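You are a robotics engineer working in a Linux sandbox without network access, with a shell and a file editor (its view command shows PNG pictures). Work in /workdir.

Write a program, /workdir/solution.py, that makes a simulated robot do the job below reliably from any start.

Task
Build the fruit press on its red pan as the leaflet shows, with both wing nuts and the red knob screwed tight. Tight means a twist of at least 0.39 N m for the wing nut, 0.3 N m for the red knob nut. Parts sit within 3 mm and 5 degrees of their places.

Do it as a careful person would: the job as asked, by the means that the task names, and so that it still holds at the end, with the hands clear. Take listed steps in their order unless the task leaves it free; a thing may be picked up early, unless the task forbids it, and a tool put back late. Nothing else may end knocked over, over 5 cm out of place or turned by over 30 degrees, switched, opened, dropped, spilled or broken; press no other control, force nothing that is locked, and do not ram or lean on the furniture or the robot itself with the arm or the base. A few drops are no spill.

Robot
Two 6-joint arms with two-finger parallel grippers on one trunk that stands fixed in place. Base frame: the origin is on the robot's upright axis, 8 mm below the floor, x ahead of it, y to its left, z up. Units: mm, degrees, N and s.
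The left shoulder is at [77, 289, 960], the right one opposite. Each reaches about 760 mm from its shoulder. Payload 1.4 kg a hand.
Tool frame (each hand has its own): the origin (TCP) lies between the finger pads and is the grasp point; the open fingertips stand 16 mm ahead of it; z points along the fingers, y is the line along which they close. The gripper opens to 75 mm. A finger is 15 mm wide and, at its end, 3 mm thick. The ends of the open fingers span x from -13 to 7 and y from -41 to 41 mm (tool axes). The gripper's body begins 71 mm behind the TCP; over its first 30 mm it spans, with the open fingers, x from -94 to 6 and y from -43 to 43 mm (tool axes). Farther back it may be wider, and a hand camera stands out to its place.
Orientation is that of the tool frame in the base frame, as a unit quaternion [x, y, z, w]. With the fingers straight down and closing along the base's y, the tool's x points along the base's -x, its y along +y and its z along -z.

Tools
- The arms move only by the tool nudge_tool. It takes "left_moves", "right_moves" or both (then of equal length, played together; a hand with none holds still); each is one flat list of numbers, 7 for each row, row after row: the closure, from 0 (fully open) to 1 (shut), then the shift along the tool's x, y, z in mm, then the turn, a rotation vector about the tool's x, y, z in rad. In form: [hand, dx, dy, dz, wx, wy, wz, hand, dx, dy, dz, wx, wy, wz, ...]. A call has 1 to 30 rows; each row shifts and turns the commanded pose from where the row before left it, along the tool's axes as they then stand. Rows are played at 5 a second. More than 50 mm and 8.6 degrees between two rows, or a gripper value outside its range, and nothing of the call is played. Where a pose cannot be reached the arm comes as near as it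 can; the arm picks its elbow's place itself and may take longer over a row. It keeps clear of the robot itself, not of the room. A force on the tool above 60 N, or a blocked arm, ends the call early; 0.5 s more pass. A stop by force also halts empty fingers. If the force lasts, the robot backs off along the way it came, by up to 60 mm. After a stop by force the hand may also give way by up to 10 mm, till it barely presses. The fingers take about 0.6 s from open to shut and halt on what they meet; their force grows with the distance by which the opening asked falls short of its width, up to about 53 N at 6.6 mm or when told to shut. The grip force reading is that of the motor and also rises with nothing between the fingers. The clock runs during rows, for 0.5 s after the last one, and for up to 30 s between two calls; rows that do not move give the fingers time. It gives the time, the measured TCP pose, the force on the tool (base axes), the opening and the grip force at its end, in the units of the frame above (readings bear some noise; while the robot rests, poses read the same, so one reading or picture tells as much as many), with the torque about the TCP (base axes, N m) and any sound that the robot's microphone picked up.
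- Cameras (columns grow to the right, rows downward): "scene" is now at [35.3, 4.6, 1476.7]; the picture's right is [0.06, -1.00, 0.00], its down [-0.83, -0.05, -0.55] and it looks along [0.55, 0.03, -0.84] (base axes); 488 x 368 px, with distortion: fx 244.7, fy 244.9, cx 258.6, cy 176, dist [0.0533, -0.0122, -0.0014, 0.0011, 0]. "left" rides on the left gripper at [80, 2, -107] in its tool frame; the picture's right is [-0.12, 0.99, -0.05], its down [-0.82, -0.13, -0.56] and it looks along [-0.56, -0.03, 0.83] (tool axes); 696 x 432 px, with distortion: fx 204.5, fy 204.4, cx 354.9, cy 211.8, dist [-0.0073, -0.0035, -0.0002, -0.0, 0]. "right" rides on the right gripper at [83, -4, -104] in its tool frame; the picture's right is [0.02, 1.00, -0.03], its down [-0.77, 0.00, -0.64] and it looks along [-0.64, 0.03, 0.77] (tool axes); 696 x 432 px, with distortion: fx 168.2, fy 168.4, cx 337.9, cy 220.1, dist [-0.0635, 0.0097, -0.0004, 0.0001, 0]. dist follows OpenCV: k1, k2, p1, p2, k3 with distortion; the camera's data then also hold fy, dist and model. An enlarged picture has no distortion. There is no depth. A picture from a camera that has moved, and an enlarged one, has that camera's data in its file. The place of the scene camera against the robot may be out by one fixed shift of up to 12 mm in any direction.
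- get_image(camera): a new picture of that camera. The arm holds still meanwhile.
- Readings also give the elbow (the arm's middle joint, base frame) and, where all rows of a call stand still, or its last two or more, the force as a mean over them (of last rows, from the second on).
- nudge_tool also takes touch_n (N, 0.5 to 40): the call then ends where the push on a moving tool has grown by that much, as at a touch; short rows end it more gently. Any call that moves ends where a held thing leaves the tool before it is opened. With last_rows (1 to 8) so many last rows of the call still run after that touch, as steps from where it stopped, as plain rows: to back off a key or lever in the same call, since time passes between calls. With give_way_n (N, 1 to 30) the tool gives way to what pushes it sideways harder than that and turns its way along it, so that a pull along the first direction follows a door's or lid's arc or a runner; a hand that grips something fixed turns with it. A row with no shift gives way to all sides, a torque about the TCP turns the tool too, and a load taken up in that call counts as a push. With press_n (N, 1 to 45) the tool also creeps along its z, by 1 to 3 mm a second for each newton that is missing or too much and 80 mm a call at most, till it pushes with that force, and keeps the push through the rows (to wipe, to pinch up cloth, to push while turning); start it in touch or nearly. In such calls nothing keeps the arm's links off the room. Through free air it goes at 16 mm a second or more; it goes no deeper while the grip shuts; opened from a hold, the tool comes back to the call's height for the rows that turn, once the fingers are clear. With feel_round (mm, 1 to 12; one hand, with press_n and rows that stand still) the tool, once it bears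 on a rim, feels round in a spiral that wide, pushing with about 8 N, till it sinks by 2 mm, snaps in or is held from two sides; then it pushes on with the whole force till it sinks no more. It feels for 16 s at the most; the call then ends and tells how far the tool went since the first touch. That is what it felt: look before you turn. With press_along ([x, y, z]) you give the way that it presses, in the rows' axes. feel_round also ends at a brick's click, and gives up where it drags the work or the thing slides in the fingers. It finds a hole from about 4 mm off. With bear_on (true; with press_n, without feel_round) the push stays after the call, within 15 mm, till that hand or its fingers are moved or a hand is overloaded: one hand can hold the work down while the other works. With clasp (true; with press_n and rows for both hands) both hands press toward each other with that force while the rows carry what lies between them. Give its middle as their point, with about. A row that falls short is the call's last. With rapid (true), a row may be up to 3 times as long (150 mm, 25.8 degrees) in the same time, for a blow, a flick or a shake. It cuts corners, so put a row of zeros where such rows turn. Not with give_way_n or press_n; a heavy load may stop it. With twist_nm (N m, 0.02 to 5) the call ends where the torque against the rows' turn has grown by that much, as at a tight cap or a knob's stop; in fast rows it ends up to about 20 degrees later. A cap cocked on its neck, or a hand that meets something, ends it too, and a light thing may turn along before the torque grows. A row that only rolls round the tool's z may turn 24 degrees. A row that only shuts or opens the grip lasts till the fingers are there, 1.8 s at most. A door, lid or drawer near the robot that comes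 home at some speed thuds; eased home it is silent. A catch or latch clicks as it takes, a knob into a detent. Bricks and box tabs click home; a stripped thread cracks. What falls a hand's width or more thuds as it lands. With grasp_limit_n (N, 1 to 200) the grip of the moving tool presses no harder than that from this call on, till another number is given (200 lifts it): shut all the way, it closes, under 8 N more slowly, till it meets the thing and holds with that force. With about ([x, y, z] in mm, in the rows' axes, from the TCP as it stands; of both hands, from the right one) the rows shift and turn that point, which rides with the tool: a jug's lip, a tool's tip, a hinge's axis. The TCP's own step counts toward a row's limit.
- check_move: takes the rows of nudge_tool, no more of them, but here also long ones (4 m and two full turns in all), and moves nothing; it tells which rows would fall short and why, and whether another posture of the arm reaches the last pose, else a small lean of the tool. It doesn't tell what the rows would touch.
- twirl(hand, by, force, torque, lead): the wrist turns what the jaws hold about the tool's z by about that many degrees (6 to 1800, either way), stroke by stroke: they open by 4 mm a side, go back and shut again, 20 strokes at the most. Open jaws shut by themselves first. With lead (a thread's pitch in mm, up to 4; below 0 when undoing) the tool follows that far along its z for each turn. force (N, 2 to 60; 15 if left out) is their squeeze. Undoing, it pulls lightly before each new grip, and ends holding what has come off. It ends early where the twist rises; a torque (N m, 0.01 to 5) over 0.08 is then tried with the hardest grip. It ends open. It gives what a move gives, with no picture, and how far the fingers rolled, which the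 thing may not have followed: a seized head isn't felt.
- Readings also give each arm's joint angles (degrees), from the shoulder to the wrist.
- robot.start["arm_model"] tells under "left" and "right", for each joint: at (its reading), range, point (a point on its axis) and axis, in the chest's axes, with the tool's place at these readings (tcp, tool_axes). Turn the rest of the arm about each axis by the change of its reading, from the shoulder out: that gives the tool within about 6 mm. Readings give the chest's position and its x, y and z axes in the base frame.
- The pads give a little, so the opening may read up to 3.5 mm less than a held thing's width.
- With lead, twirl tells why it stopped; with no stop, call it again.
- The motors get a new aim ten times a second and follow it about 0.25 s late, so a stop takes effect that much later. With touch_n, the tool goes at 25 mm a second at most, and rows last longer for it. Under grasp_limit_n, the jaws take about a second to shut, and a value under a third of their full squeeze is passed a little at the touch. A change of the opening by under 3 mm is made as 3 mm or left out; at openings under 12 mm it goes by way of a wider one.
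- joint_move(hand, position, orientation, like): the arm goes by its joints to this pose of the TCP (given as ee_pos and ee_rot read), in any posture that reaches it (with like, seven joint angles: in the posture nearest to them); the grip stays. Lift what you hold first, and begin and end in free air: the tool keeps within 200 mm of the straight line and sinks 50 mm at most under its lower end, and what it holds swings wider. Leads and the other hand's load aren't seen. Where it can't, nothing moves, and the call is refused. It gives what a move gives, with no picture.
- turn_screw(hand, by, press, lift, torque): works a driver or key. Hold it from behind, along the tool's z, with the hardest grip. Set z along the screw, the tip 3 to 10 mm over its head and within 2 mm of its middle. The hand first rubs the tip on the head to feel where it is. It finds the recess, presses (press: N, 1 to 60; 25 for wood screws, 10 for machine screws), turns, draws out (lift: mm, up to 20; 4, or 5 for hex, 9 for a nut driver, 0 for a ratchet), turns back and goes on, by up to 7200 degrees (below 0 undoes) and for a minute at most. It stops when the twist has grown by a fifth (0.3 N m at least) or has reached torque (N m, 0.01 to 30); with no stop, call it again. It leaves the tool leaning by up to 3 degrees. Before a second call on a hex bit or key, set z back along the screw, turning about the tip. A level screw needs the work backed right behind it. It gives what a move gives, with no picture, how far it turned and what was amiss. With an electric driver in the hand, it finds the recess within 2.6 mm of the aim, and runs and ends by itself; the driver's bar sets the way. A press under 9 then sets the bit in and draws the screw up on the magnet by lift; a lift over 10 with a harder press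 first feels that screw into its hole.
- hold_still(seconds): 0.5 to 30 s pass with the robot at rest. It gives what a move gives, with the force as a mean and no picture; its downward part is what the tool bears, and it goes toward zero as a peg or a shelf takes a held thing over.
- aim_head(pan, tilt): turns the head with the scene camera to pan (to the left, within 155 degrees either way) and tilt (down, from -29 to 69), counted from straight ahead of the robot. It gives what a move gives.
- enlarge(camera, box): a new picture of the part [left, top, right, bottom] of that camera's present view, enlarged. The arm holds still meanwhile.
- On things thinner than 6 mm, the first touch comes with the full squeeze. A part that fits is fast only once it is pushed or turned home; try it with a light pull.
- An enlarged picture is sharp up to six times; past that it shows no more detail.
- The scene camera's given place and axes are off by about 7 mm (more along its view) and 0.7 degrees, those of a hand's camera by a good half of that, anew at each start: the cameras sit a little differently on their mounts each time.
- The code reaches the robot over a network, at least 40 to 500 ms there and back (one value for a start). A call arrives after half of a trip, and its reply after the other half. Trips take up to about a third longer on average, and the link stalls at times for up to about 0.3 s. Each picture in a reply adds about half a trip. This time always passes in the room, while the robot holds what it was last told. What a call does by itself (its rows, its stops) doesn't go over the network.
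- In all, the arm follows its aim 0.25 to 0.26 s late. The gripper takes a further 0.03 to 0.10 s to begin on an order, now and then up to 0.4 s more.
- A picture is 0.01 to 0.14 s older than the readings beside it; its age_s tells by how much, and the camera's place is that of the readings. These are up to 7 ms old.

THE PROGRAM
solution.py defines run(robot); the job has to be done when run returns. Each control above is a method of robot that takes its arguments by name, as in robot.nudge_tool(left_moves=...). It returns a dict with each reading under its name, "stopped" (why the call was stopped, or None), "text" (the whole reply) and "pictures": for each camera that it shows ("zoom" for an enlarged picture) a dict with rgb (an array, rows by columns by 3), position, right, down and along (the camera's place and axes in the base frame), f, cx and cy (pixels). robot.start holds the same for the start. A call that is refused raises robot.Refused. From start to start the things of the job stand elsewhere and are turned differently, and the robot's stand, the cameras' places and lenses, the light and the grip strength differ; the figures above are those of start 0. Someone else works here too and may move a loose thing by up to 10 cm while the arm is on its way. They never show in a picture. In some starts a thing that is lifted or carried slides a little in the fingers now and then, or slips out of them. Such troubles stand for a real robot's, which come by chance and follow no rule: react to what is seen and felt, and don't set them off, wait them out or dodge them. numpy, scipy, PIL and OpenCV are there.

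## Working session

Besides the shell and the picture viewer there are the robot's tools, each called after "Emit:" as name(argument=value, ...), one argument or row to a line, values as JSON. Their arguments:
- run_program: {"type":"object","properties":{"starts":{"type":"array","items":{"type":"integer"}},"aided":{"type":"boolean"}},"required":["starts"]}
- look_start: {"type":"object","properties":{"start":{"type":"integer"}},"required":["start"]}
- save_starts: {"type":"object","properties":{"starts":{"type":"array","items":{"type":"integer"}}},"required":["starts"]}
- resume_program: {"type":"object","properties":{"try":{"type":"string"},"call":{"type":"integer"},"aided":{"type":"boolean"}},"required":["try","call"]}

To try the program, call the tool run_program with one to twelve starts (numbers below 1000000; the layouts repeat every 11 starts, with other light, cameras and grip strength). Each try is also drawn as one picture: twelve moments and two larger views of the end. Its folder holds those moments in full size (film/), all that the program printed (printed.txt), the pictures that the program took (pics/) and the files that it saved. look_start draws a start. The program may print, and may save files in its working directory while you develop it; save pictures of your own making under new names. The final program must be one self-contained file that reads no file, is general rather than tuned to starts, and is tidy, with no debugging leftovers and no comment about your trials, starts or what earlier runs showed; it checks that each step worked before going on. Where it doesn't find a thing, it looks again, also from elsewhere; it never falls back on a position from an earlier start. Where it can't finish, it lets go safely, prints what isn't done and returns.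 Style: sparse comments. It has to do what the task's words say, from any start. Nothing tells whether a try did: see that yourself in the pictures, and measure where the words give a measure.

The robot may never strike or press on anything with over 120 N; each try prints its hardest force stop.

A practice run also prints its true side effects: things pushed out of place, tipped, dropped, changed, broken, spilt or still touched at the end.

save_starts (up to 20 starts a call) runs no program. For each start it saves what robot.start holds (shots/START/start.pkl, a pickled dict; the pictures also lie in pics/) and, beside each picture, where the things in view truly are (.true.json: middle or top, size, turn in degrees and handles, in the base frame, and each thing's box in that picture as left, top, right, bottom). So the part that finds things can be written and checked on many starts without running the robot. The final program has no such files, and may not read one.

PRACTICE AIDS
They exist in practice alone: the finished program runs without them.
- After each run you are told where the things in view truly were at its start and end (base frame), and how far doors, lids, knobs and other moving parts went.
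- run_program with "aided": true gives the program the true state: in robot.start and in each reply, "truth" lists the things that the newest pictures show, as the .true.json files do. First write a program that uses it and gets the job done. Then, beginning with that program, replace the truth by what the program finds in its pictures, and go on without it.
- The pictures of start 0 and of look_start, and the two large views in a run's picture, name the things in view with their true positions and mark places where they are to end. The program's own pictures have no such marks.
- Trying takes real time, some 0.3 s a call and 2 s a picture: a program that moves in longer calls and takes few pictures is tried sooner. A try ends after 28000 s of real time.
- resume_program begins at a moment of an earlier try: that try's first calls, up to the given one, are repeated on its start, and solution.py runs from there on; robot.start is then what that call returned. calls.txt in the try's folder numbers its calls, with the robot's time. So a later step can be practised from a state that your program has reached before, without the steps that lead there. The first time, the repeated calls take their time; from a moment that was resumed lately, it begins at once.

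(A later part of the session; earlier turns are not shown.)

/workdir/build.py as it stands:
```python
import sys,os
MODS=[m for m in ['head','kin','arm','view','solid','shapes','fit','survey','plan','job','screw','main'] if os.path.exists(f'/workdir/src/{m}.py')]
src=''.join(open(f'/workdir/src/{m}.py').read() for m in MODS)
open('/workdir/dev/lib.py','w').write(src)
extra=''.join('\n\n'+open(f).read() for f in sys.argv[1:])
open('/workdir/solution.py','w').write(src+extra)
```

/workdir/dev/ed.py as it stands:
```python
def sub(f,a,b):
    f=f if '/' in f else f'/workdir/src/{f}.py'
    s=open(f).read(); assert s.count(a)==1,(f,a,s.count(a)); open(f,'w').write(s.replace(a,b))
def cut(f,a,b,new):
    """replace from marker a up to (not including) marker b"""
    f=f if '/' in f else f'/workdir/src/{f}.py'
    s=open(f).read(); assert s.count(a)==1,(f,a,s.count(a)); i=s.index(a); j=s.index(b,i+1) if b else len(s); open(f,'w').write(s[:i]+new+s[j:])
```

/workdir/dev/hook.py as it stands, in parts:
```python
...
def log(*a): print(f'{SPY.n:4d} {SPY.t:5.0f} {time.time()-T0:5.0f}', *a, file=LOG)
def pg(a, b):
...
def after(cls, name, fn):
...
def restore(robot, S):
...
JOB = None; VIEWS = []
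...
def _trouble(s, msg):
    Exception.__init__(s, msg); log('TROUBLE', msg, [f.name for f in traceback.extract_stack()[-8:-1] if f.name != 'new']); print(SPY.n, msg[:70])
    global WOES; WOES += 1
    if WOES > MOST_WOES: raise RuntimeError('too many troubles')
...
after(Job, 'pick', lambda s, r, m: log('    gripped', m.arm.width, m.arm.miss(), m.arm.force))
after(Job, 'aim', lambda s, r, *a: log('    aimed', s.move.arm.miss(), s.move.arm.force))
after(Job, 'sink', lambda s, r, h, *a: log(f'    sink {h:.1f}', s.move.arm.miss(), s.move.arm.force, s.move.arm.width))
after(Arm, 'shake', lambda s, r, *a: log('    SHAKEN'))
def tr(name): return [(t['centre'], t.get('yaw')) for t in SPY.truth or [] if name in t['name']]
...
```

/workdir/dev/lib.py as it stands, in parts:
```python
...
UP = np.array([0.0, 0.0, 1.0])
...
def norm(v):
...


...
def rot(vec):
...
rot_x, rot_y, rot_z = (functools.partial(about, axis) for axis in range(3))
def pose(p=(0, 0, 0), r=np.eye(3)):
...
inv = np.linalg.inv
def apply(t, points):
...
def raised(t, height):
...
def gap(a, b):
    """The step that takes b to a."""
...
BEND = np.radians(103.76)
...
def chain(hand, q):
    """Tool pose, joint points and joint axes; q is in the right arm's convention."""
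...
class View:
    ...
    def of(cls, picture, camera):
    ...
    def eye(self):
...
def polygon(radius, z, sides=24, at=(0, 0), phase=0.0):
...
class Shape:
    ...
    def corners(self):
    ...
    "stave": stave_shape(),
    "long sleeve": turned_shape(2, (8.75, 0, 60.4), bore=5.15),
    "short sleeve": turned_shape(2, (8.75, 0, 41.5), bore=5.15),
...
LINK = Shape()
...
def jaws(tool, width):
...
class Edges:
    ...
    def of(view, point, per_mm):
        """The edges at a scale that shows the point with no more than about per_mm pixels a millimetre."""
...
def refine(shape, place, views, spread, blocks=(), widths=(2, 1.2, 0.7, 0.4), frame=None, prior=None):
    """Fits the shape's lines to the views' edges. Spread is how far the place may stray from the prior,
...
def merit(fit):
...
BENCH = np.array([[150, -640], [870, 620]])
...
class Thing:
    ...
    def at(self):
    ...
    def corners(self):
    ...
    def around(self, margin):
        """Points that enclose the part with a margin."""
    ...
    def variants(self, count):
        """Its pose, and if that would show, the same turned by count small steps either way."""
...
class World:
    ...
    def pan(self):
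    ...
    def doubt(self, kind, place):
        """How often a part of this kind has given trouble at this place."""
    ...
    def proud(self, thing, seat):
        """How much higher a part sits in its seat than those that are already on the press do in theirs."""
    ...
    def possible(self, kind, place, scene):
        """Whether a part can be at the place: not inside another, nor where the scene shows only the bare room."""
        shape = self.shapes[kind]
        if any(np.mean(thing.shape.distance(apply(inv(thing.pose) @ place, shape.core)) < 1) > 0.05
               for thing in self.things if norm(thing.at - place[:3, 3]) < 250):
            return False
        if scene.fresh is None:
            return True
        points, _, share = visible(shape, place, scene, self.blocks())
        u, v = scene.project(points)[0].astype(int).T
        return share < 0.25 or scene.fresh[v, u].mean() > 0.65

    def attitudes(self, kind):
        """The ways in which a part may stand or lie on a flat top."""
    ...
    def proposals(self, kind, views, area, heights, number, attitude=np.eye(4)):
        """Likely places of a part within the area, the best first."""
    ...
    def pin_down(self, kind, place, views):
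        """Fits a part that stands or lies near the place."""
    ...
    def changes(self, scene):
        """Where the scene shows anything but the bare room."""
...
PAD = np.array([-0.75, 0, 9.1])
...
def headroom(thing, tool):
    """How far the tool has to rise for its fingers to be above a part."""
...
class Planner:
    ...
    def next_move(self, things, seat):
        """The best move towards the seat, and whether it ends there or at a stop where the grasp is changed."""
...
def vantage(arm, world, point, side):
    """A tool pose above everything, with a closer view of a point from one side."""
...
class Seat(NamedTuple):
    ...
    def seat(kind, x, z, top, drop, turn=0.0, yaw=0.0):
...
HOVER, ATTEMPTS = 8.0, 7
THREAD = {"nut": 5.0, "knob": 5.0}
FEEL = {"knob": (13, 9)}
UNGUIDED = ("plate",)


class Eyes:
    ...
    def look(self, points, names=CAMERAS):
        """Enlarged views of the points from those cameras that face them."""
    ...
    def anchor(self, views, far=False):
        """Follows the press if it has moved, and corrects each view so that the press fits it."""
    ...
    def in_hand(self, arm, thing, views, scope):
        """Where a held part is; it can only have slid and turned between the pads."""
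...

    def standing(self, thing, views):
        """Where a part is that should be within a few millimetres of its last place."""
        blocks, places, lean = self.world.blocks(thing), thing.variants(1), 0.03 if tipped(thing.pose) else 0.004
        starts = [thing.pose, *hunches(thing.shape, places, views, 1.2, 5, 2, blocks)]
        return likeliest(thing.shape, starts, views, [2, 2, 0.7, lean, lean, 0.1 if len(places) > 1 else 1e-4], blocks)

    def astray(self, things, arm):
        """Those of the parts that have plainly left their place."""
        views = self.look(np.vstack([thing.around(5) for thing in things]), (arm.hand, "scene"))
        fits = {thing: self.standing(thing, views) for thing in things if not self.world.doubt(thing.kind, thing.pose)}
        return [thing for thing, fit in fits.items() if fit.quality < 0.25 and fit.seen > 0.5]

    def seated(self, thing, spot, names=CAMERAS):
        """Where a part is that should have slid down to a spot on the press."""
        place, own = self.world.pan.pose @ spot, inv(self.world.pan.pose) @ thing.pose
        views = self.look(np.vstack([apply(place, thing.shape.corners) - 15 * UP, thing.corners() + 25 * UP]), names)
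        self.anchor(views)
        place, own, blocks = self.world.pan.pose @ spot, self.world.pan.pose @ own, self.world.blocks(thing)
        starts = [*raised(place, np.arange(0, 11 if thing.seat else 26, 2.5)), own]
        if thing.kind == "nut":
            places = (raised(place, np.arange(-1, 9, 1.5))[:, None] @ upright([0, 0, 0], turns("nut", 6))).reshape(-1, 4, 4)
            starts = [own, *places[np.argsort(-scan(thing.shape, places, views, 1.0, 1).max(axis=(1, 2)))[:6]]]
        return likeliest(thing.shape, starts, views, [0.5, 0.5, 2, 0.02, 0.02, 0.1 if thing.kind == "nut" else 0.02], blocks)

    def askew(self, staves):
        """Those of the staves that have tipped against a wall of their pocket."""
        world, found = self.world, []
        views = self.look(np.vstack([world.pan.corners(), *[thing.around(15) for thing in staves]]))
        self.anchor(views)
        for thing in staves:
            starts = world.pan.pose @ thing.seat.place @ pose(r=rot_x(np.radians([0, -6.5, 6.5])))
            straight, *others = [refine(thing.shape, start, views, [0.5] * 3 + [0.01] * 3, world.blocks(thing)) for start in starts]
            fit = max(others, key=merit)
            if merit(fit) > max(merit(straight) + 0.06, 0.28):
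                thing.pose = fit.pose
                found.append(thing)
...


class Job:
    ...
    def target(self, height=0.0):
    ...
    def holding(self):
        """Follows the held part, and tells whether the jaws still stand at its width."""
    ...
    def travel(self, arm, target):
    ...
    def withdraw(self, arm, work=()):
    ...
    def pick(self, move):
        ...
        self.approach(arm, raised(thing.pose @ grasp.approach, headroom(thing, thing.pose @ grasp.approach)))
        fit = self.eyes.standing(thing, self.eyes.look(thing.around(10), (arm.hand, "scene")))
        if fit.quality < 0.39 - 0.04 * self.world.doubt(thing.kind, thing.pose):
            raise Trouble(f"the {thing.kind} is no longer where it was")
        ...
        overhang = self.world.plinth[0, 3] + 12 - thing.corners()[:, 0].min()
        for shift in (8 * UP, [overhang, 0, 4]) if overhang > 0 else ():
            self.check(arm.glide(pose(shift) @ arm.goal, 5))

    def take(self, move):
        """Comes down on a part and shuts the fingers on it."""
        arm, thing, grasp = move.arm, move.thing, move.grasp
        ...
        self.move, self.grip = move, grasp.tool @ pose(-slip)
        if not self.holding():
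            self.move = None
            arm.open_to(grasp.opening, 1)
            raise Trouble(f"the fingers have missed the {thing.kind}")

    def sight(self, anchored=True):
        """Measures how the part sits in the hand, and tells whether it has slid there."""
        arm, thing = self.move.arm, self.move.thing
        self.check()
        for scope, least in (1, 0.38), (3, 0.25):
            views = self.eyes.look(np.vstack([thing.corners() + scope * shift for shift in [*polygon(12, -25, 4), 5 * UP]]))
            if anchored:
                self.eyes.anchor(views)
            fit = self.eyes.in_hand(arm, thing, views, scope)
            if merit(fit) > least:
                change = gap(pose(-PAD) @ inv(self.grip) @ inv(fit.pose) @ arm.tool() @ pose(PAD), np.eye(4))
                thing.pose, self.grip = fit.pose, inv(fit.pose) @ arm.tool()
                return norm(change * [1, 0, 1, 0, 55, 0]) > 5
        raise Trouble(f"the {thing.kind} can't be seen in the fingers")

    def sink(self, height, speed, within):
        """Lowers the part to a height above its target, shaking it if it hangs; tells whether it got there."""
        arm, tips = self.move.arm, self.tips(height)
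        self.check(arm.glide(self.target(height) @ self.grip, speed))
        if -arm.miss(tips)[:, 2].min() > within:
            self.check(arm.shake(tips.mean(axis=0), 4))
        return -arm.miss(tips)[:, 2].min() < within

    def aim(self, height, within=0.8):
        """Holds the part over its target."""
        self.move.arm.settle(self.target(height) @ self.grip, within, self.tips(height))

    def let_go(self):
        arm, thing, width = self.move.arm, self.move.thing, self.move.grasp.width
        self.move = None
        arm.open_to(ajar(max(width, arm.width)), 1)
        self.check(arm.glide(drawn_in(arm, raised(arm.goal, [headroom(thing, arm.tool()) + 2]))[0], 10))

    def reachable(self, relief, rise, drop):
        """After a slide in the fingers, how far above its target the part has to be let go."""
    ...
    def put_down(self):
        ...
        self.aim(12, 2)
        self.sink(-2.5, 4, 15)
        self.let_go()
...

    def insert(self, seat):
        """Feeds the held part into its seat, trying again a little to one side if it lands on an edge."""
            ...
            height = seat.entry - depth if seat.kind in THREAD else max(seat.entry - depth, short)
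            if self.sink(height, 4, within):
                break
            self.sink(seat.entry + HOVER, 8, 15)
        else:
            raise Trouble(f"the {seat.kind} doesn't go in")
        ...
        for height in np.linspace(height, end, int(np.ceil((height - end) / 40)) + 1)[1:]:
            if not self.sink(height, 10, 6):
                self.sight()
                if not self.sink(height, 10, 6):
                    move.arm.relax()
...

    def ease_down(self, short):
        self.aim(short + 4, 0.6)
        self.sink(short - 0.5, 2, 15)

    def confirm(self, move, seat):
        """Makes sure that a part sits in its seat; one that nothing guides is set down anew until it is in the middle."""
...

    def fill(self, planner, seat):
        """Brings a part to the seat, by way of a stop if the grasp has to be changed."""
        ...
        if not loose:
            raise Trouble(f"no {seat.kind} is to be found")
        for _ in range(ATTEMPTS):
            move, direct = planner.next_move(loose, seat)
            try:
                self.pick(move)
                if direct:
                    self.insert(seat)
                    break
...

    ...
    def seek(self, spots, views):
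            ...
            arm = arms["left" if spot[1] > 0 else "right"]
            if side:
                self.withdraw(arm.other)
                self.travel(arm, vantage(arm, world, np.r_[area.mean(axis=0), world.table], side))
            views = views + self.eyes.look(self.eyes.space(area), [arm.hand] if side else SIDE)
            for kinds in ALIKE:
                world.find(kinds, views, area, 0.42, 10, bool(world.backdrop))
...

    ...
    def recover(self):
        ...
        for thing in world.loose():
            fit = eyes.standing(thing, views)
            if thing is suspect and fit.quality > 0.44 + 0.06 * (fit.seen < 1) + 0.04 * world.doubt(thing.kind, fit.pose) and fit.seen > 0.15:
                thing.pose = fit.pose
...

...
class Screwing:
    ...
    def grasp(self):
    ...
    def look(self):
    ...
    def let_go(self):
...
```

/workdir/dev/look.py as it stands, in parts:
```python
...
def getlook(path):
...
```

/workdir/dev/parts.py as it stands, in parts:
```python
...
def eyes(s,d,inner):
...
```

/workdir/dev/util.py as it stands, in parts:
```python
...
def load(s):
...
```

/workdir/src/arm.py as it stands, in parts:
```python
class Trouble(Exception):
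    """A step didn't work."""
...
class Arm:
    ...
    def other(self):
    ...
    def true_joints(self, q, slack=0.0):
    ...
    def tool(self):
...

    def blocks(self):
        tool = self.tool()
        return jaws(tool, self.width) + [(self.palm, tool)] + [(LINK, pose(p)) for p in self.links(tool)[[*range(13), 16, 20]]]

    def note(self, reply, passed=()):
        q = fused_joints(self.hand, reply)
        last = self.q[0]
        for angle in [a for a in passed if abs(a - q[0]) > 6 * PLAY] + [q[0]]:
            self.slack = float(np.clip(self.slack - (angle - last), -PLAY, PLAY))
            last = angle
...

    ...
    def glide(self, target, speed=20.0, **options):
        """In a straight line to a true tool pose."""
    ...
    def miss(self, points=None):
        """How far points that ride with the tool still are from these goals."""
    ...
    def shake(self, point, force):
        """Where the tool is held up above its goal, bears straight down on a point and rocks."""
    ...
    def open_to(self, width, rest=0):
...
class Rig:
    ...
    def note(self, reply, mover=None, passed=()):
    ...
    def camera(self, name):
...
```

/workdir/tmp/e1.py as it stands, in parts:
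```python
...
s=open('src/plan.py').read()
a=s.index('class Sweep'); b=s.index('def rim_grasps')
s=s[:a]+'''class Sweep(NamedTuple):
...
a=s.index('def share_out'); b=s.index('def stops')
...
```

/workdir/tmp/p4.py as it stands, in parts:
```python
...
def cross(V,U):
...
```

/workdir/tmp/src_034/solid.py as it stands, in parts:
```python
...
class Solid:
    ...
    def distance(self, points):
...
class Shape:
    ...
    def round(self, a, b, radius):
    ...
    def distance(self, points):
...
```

View /workdir/tmp/a.png

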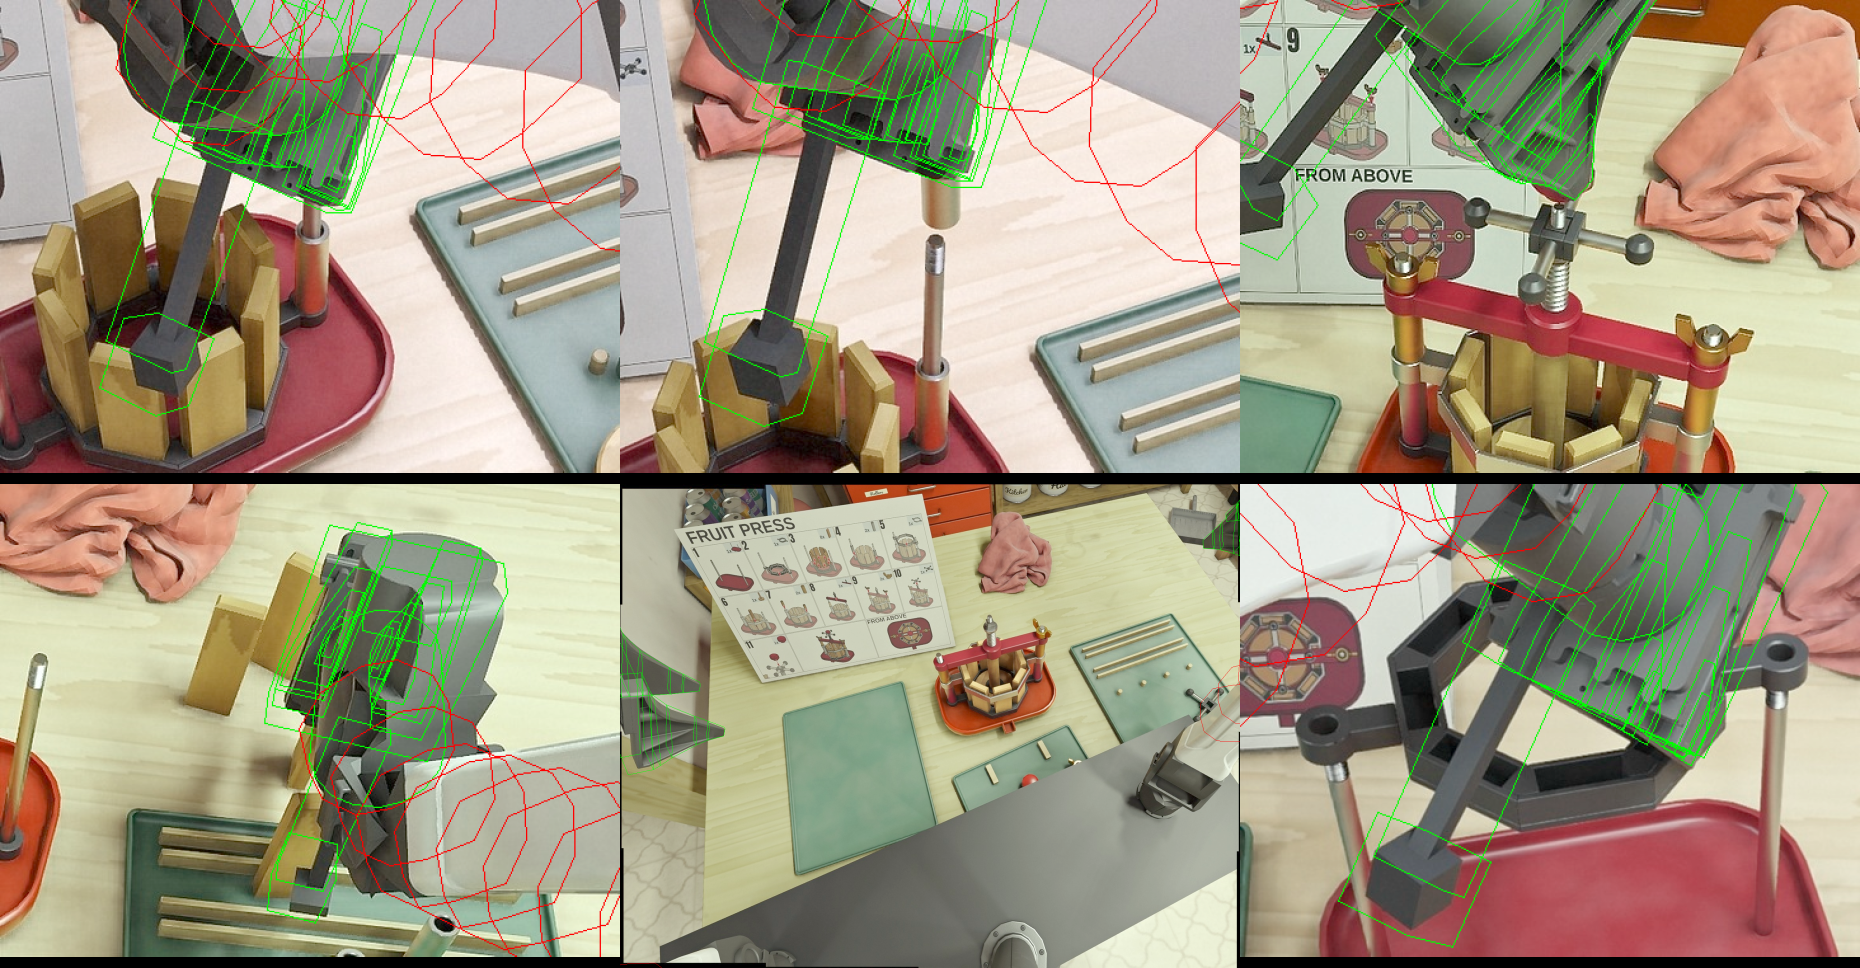

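```bash
cd /workdir && cat > tmp/e43.py <<'EOF'
import sys; sys.path.insert(0,'dev')
from ed import *
cut('arm','    def blocks(self):','    def note(self, reply, passed','''    def blocks(self):
        """Shapes that stand for what the arm hides from a camera."""
        tool, (_, points, axes) = self.tool(), chain(self.hand, self.true_joints(self.q))
        shoulder, elbow, bend, wrist = points[1:5]
        root = bend + rot((BEND - np.pi / 2) * axes[2]) @ (elbow - bend)
        middles = np.vstack([np.linspace(shoulder, elbow, 7), np.linspace(root, bend, 7), wrist, (bend + wrist) / 2])
        return jaws(tool, self.width) + [(self.palm, tool)] + [(LINK, pose(p)) for p in apply(self.base, middles)]

''')
EOF
python3 tmp/e43.py; python3 build.py dev/hook.py tmp/t13.py; python3 tmp/d13.py 040_start35/look382_seat 040_start33/look232_stand $(ls runs/040_start36/look*_hand.pkl | sed 's/runs.//;s/.pkl//' | sort -V | head -1)
cat > tmp/d14.py <<'EOF'
import sys,time; sys.path.insert(0,'dev')
from look import *
for p in sys.argv[1:]:
    D,job,views,t,fit=getlook('runs/'+p+'.pkl'); a=job.move.arm; w=job.world
    t.pose=a.tool()@inv(job.move.grasp.tool); nom=t.pose
    rel=lambda f:f'q{f.quality:.2f} s{f.seen:.1f} '+pg(inv(a.tool())@f.pose,inv(a.tool())@nom)
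    print(p,'old',rel(fit))
    for scope in 1,3:
        f=job.eyes.in_hand(a,t,views,scope); print('  ',scope,rel(f),[(v.name,'%.2f/%.1f'%refine(t.shape,f.pose,[v],[1e-3]*6,w.blocks(t),[.4])[1:3]) for v in views])
EOF
python3 tmp/d14.py 040_start35/look{371,416,419,426}_hand
```

```text
040_start35/look371_hand old q0.57 s1.6 [ 0.3  0.  -1.5][-0.1 -0.4  0.1]
   1 q0.58 s2.0 [-0.1 -0.1 -0.9][-0.1 -0.4  0. ] [('scene', '0.86/0.4'), ('left', '0.38/0.7'), ('right', '0.63/0.9')]
   3 q0.58 s2.0 [-0.1 -0.1 -0.9][-0.1 -0.4  0. ] [('scene', '0.86/0.4'), ('left', '0.38/0.7'), ('right', '0.63/0.9')]
040_start35/look416_hand old q0.48 s1.6 [ 2.5  0.9 -3.1][ 0.3  4.3 -0.4]
   1 q0.43 s2.0 [-0.5 -0.5 -0. ][ 0.9  1.1 -1. ] [('scene', '0.89/0.4'), ('left', '0.42/0.7'), ('right', '0.24/0.9')]
   3 q0.43 s2.0 [-0.5 -0.5 -0. ][ 0.9  1.1 -1. ] [('scene', '0.89/0.4'), ('left', '0.42/0.7'), ('right', '0.24/0.9')]
040_start35/look419_hand old q0.41 s1.6 [ 4.9  1.8 -3.8][-0.1  4.2  0.2]
   1 q0.39 s1.9 [-0.6 -0.2  1.1][ 0.2 -1.4 -0.2] [('scene', '0.87/0.4'), ('left', '0.33/0.7'), ('right', '0.21/0.8')]
   3 q0.39 s1.9 [-0.6 -0.2  1.1][ 0.2 -1.4 -0.2] [('scene', '0.87/0.4'), ('left', '0.33/0.7'), ('right', '0.21/0.8')]
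040_start35/look426_hand old q0.41 s1.6 [ 6.9  2.6 -4.6][ 0.7  5.2 -0.5]
   1 q0.37 s1.9 [ 1.8  1.3 -1.1][-0.   0.1  0. ] [('scene', '0.90/0.3'), ('left', '0.44/0.7'), ('right', '0.13/0.9')]
   3 q0.36 s1.9 [ 1.6  1.8 -0.1][-0.6 -1.8  0.7] [('scene', '0.94/0.3'), ('left', '0.31/0.7'), ('right', '0.19/0.9')]
```

View /workdir/tmp/a.png

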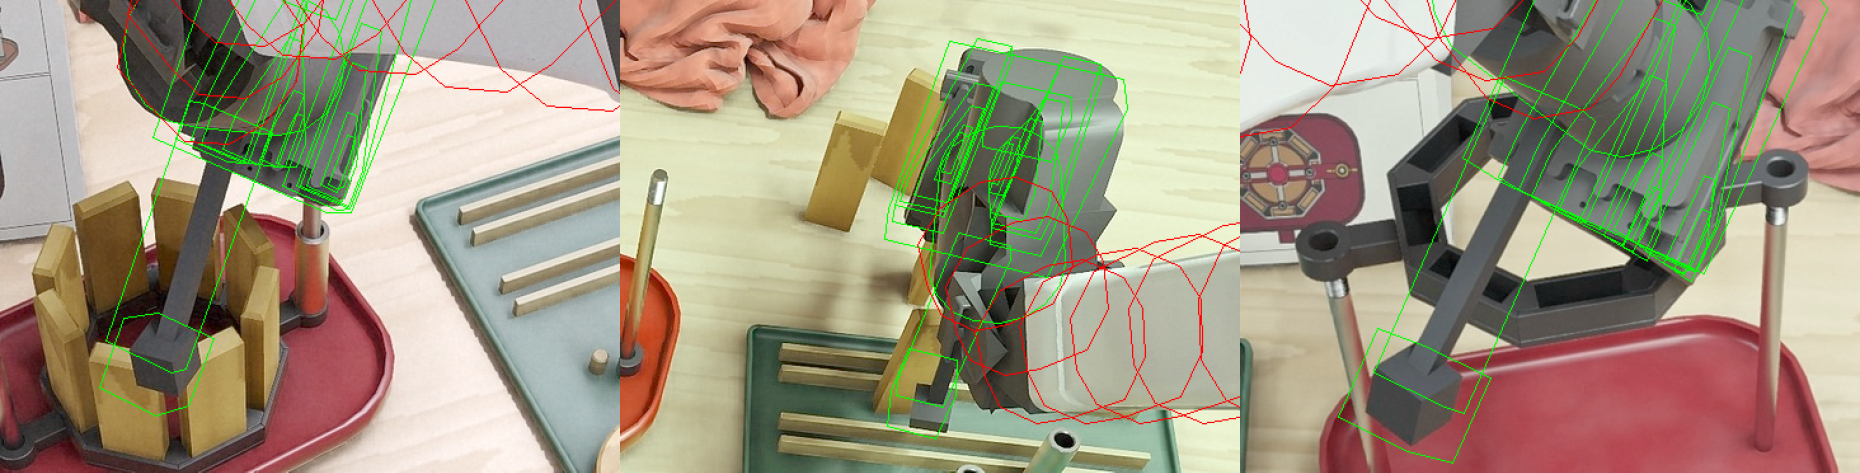

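```bash
cd /workdir && cat > tmp/d15.py <<'EOF'
import sys,time; sys.path.insert(0,'dev')
from look import *
D,job,views,t,fit=getlook('runs/040_start35/look456_seek.pkl'); w=job.world
S=pickle.load(open('runs/040_start35/state460.pkl','rb')); j2=restore(None,S); w.backdrop=j2.world.backdrop
views[0].fresh=w.changes(views[0])
f=j2.world.things[-1]; print(f.kind,f.pose, w.possible(f.kind,f.pose,views[0]), w.table)
print(w.pan.shape.distance(apply(inv(w.pan.pose)@f.pose,f.shape.core)))
area=(np.array([520,-187])+[[-210],[210]]).clip(*BENCH)
for att in w.attitudes('long sleeve'):
  for p in w.proposals('long sleeve',views,area,[2.6],12,att):
    g=w.pin_down('long sleeve',p,views); print(p[:3,3].round(),g.pose[:3,3].round(),'%.2f %.1f %.2f'%(g.quality,g.seen,merit(g)),w.possible('long sleeve',g.pose,views[0]))
EOF
python3 tmp/d15.py; sed -n 108,147p src/solid.py; SZ=600 COLS=3 python3 dev/pic.py 040_start35 492 493 494
```

```text
long sleeve [[   1.    -0.    -0.   471.4]
 [   0.     1.    -0.  -109.8]
 [   0.     0.     1.   737.8]
 [   0.     0.     0.     1. ]] True 733.4827206650114
[ 3.   3.   3.   3.   3.   3.   3.   3.   3.   3.   3.   3.   3.   3.   3.   3.  33.6 33.6 33.6 33.6 33.6 33.6 33.6 33.6 33.6 33.6 33.6 33.6 33.6 33.6 33.6 33.6]
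[ 636. -397.  736.] [ 632. -387.  740.] 0.18 2.0 0.15 True
[ 412. -363.  736.] [ 410. -362.  738.] 0.29 1.8 0.23 True
[ 544. -151.  736.] [ 545. -155.  739.] 0.49 0.2 0.12 True
[ 396. -373.  736.] [ 394. -372.  739.] 0.22 1.0 0.15 True
[ 488. -133.  736.] [ 480. -141.  739.] 0.46 0.3 0.15 False
[ 468. -129.  736.] [ 467. -132.  739.] 0.72 0.2 0.18 False
[ 608. -329.  736.] [ 609. -332.  737.] 0.00 1.8 0.00 True
[ 630. -381.  736.] [ 627. -375.  741.] 0.21 2.0 0.17 True
[ 624. -367.  736.] [ 627. -375.  741.] 0.21 2.0 0.17 True
[ 620. -357.  736.] [ 618. -354.  740.] 0.05 1.8 0.04 True
[490. -89. 736.] [490. -89. 739.] 0.35 1.0 0.24 True
[ 464. -399.  736.] [ 464. -397.  736.] 0.17 2.0 0.14 True
[ 505. -327.  745.] [ 508. -332.  742.] 0.38 1.4 0.28 True
[ 503. -319.  745.] [ 507. -329.  743.] 0.36 1.3 0.26 True
[ 507. -335.  745.] [ 508. -337.  743.] 0.39 1.4 0.29 True
[ 499. -301.  745.] [ 504. -303.  741.] 0.38 1.2 0.26 True
[ 501. -311.  745.] [ 506. -326.  745.] 0.34 1.3 0.25 True
[ 372. -305.  745.] [ 379. -301.  747.] 0.28 1.8 0.22 True
[ 563. -358.  745.] [ 566. -352.  748.] 0.11 1.1 0.07 True
[ 557. -337.  745.] [ 565. -345.  742.] 0.41 1.2 0.29 True
[ 553. -321.  745.] [ 552. -329.  758.] 0.45 1.2 0.32 True
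[ 607. -330.  745.] [ 618. -336.  752.] 0.15 1.5 0.11 True
[ 559. -347.  745.] [ 566. -359.  743.] 0.32 1.3 0.23 True
[ 380. -303.  745.] [ 370. -302.  747.] 0.20 1.7 0.15 True
        shape.mark(self.points * size, self.tangents)
        return shape

    def add(self, other, place):
        self.solids += [Solid(apply(place, solid.corners)) for solid in other.solids]
        self.rounds += [(apply(place, a), apply(place, b), radius) for a, b, radius in other.rounds]
        self.mark(apply(place, other.points), other.tangents @ place[:3, :3].T)

    def corners(self):
        return np.vstack([solid.corners for solid in self.solids])

    def skin(self):
        return np.vstack([solid.skin(self.step + 2) for solid in self.solids])

    def core(self):
        return np.vstack([(solid.corners + solid.corners.mean(axis=0)) / 2 for solid in self.solids])

    def distance(self, points):
        return np.min([solid.distance(points) for solid in self.solids], axis=0)

    def balls(self):
        return np.array([solid.middle for solid in self.solids]), np.array([solid.radius for solid in self.solids])

    def outline(self, eye):
        """Points and directions of all lines, with those that round surfaces show to the eye."""
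        points, tangents = [self.points], [self.tangents]
        for a, b, radius in self.rounds:
            axis, count = unit(b - a), max(2, int(np.linalg.norm(b - a) / self.step))
            facing = eye - a - (eye - a) @ axis * axis
            lean = min(radius / np.linalg.norm(facing), 0.99)
            facing = unit(facing)
            aside = np.sqrt(1 - lean ** 2) * np.cross(axis, facing)
            points += [between(a, b, count) + radius * (lean * facing + side * aside) for side in (-1, 1)]
            tangents.append(np.tile(axis, (2 * count, 1)))
        return np.vstack(points), np.vstack(tangents)
```

View /workdir/tmp/a.png

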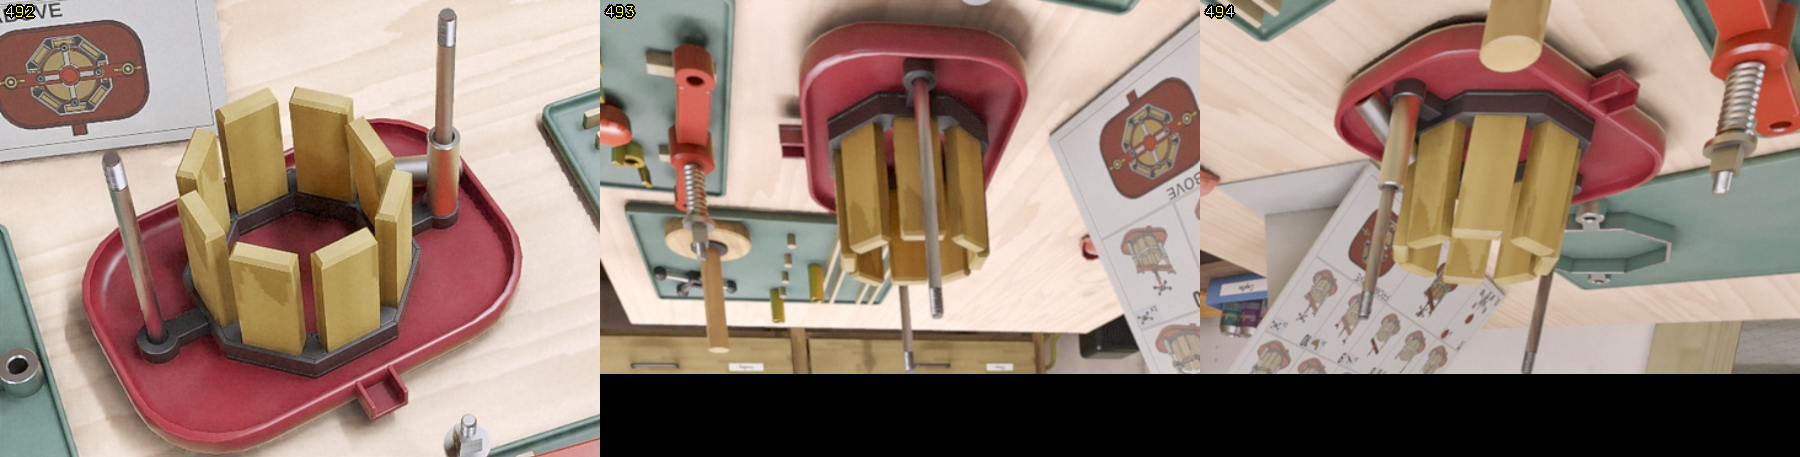

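```bash
cd /workdir && cat > tmp/e44.py <<'EOF'
import sys; sys.path.insert(0,'dev')
from ed import *
sub('survey','''            return False
        if scene.fresh is None:''','''            return False
        if self.things and self.pan.shape.distance(apply(inv(self.pan.pose) @ place, shape.corners)).min() < -3:
            return False
        if scene.fresh is None:''')
sub('job','''    def standing(self, thing, views):''','''    def standing(self, thing, views, scope=1):''')
sub('job','''thing.variants(1), 0.03''','''thing.variants(scope), 0.03''')
sub('job','''    def astray(self, things, arm):''','''    def under(self, arm, thing):
        """Where a part is that a hand is about to take; the other hand's camera helps if little of it shows."""
        views = self.look(thing.around(10), (arm.hand, "scene"))
        fit = self.standing(thing, views)
        return fit if fit.seen > 0.6 else self.standing(thing, views + self.look(thing.around(10), [arm.other.hand]))

    def astray(self, things, arm):''')
sub('job','''        fit = self.eyes.standing(thing, self.eyes.look(thing.around(10), (arm.hand, "scene")))
''','''        fit = self.eyes.under(arm, thing)
''')
sub('job','''        if thing.kind == "nut":
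            places = (raised''','''        if thing.kind == "stave":
            starts += list(place @ TOPPLED)
        if thing.kind == "nut":
            places = (raised''')
sub('job','''            starts = world.pan.pose @ thing.seat.place @ pose(r=rot_x(np.radians([0, -6.5, 6.5])))
''','''            starts = world.pan.pose @ thing.seat.place @ [np.eye(4), *TOPPLED]
''')
sub('job','''FEEL = {"knob": (13, 9)}
UNGUIDED = ("plate",)
''','''FEEL = {"knob": (13, 10.3)}
ON_ROD, UNGUIDED = ("long sleeve", "short sleeve", "nut", "knob"), ("plate",)
TOPPLED = pose(r=rot_x(np.radians([-6.5, 6.5])))
''')
sub('job','''        for shift in (8 * UP, [overhang, 0, 4]) if overhang > 0 else ():
            self.check(arm.glide(pose(shift) @ arm.goal, 5))
''','''        self.check(overhang > 0 and (arm.glide(raised(arm.goal, 8), 5) or arm.glide(pose([overhang, 0, 4]) @ arm.goal, 5)))
''')
sub('job','''        """Comes down on a part and shuts the fingers on it."""''','''        """Comes down on a part and shuts the fingers on it; one that jams between them time and again is kept, to be stood elsewhere."""''')
sub('job','''        if not self.holding():
            self.move = None
            arm.open_to(grasp.opening, 1)''','''        jammed = grasp.width < arm.width < grasp.opening - 11
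        if not self.holding() and not (jammed and self.world.doubt(thing.kind, thing.pose)):
            self.move = None
            arm.open_to(grasp.opening, 1)''')
cut('job','    def sight(self, anchored=True):','    def aim(self','''    def sight(self, anchored=True):
        """Measures how the part sits in the hand, and tells whether it has slid there."""
        arm, thing, fits = self.move.arm, self.move.thing, []
        self.check()
        for scope, least in (1, 0.38), (3, 0.25):
            views = self.eyes.look(np.vstack([thing.corners() + scope * shift for shift in [*polygon(12, -25, 4), 5 * UP]]))
            if anchored:
                self.eyes.anchor(views)
            fits.append(self.eyes.in_hand(arm, thing, views, scope))
            if merit(fit := max(fits, key=merit)) > least:
                change = gap(pose(-PAD) @ inv(self.grip) @ inv(fit.pose) @ arm.tool() @ pose(PAD), np.eye(4))
                thing.pose, self.grip = fit.pose, inv(fit.pose) @ arm.tool()
                return norm(change * [1, 0, 1, 0, 55, 0]) > 5
        raise Trouble(f"the {thing.kind} can't be seen in the fingers")

    def sink(self, height, speed, within=15):
        """Lowers the part to a height above its target, shaking it if it hangs; tells by how much it stays above."""
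        arm, tips = self.move.arm, self.tips(height)
        self.check(arm.glide(self.target(height) @ self.grip, speed))
        if -arm.miss(tips)[:, 2].min() > within:
            self.check(arm.shake(tips.mean(axis=0), 4))
        return -arm.miss(tips)[:, 2].min()

    def threaded(self, height):
        """Tells by a light push to either side whether the part is on its rod, rather than on top of it or beside it."""
        arm, goal, stands = self.move.arm, self.move.arm.goal, []
        resting = raised(goal, max(0, -arm.miss(self.tips(height))[0, 2] - 5))
        for aside in (8, -8):
            self.check(arm.glide(resting @ pose([0, aside, 0]), 4))
            stands.append(self.move.thing.at[:2] - self.target()[:2, 3])
        self.check(arm.glide(goal, 4))
        return norm(stands[0] - stands[1]) < 6 and norm(np.mean(stands, axis=0)) < 5

''')
sub('job','self.sink(-2.5, 4, 15)','self.sink(-2.5, 4)')
sub('job','self.sink(short - 0.5, 2, 15)','self.sink(short - 0.5, 2)')
sub('job','''            if self.sink(height, 4, within):
                break
            self.sink(seat.entry + HOVER, 8, 15)
''','''            if self.sink(height, 4, 5) < within and (seat.kind not in ON_ROD or self.threaded(height)):
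                break
            self.sink(seat.entry + HOVER, 8)
''')
sub('job','''            if not self.sink(height, 10, 6):
                self.sight()
                if not self.sink(height, 10, 6):''','''            if self.sink(height, 10, 6) > 6:
                self.sight()
                if self.sink(height, 10, 6) > 6:''')
cut('job','    def confirm(self, move, seat):','    def fill(self','''    def sits(self, thing, seat, spot):
        """Looks whether a part has gone down into its seat."""
        fit = self.eyes.seated(thing, spot)
        thing.pose, doubt = fit.pose, self.world.doubt(seat.kind, fit.pose)
        return merit(fit) > 0.3 - 0.05 * doubt and self.world.proud(thing, seat) < 1.5 * THREAD.get(seat.kind, 0) + 2.7 + doubt

    def confirm(self, move, seat):
        """Makes sure that a part sits in its seat; one that nothing guides is set down anew until it is in the middle."""
        arm, thing = move.arm, move.thing
        for within in np.linspace(1.3, 2.5, 5):
            if not self.sits(thing, seat, self.spot):
                self.withdraw(arm)
                if not self.sits(thing, seat, self.spot):
                    break
            aside = gap(thing.pose, self.target())[:3] * [1, 1, 0]
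            if seat.kind not in UNGUIDED or norm(aside) < within:
                return
            thing.pose, grip = pose(aside) @ self.target(), self.grip @ pose([0, -0.5 * aside @ (self.target() @ self.grip)[:3, 1], 0])
            arm.open_to(move.grasp.opening)
            self.travel(arm, raised(thing.pose @ grip, headroom(thing, thing.pose @ grip)))
            self.take(move._replace(grasp=move.grasp._replace(tool=grip, approach=grip)))
            self.ease_down(move.short)
            self.let_go()
        raise Trouble(f"the {seat.kind} doesn't sit in its place")

''')
sub('job','''            raise Trouble(f"no {seat.kind} is to be found")
        for _ in range(ATTEMPTS):
            move, direct = planner.next_move(loose, seat)''','''            raise Trouble(f"no {seat.kind} is to be found")
        there = [thing for thing in loose if norm((thing.at - apply(self.world.pan.pose, seat.place[:3, 3]))[:2]) < 10]
        if there and seat.kind not in UNGUIDED and self.sits(there[0], seat, seat.place):
            there[0].seat = seat
            return
        for _ in range(ATTEMPTS):
            move, direct = planner.next_move(there or loose, seat)''')
sub('job','''            if side:
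                self.withdraw(arm.other)
                self.travel(arm, vantage(arm, world, np.r_[area.mean(axis=0), world.table], side))
''','''            if side:
                with contextlib.suppress(Trouble):
                    self.withdraw(arm.other)
                    self.travel(arm, vantage(arm, world, np.r_[area.mean(axis=0), world.table], side))
''')
sub('job','''            fit = eyes.standing(thing, views)
''','''            fit = eyes.standing(thing, views, 7 if thing is suspect else 1)
''')
sub('dev/hook.py','''after(Arm, 'shake',''','''_threaded = Job.threaded
def threaded(s, h):
    old = s.check; seen = []
    def check(*a): old(*a); seen.append(s.move.thing.at - s.target()[:3, 3])
    s.check = check
    try: r = _threaded(s, h)
    finally: del s.check
    log('    THREADED', r, '%.1f' % norm((seen[0] - seen[1])[:2]), *seen); return r
Job.threaded = threaded
after(Arm, 'shake',''')
sub('dev/hook.py',"""log('TROUBLE', msg, [""","""log('TROUBLE', msg, [a.width for a in JOB.rig.arms.values()], [""")
sub('dev/hook.py',"""after(Job, 'aim',""","""after(Arm, 'open_to', lambda s, r, w, *a: w == 0 and log('    shut', s.width))
after(Job, 'aim',""")
EOF
python3 tmp/e44.py; cat > tmp/t15.py <<'EOF'
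def finish(job, planner, seat):
    if all(thing.seat is not seat for thing in job.world.things): job.fill(planner, seat)
_insert=Job.insert
def insert(s,seat):
    if seat.kind=='knob' or (seat.kind=='short sleeve' and not any(t.seat for t in s.world.of(seat.kind))):
        depth,within=FEEL.get(seat.kind,(10,5)); arm=s.move.arm
        s.travel(arm, s.target(seat.entry + HOVER + 6) @ s.grip)
        T=s.target()@s.grip; y=T[:3,1]; x=np.cross(y,UP); R=s.target()[:3,:3].T
        for a,b in ([(0,0),(3.5,0),(-3.5,0),(0,3.5),(0,0)] if seat.kind=='knob' else [(13,0),(0,13)]):
            s.sight(); g=s.grip; log('PROBE',a,b)
            s.grip=pose(R@(a*x+b*y))@g; s.aim(seat.entry+HOVER)
            s.sink(seat.entry-depth,4,5); s.threaded(seat.entry-depth); s.sink(seat.entry+HOVER,8); s.grip=g
    _insert(s,seat)
Job.insert=insert
EOF
python3 build.py dev/hook.py tmp/t13.py tmp/t15.py; grep "MOVE\|STATE" runs/040_start33/log.txt | grep -B1 -m1 "MOVE short" | cut -c1-100; grep -h "SEATED plate" runs/040_start3[346]/log.txt
```

```text
 629  1301  1557 STATE 629 
 632  1301  1564 MOVE short sleeve [ 472.  -320.2  751.5] right direct cost 3.1 tilt 45 w 17.4 short
 627  1290  1552   SEATED plate q0.70 s1.0 [-0.4 -0.9  0.5][-0.5  0.2 -0. ]
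 481   987  1211   SEATED plate q0.70 s1.4 [ 0.7 -0.1  0.7][-0.2 -0.1  0. ]
 588  1071  1337   SEATED plate q0.70 s1.1 [-0.  -0.7  0.5][-0.1  0.3  0. ]
```

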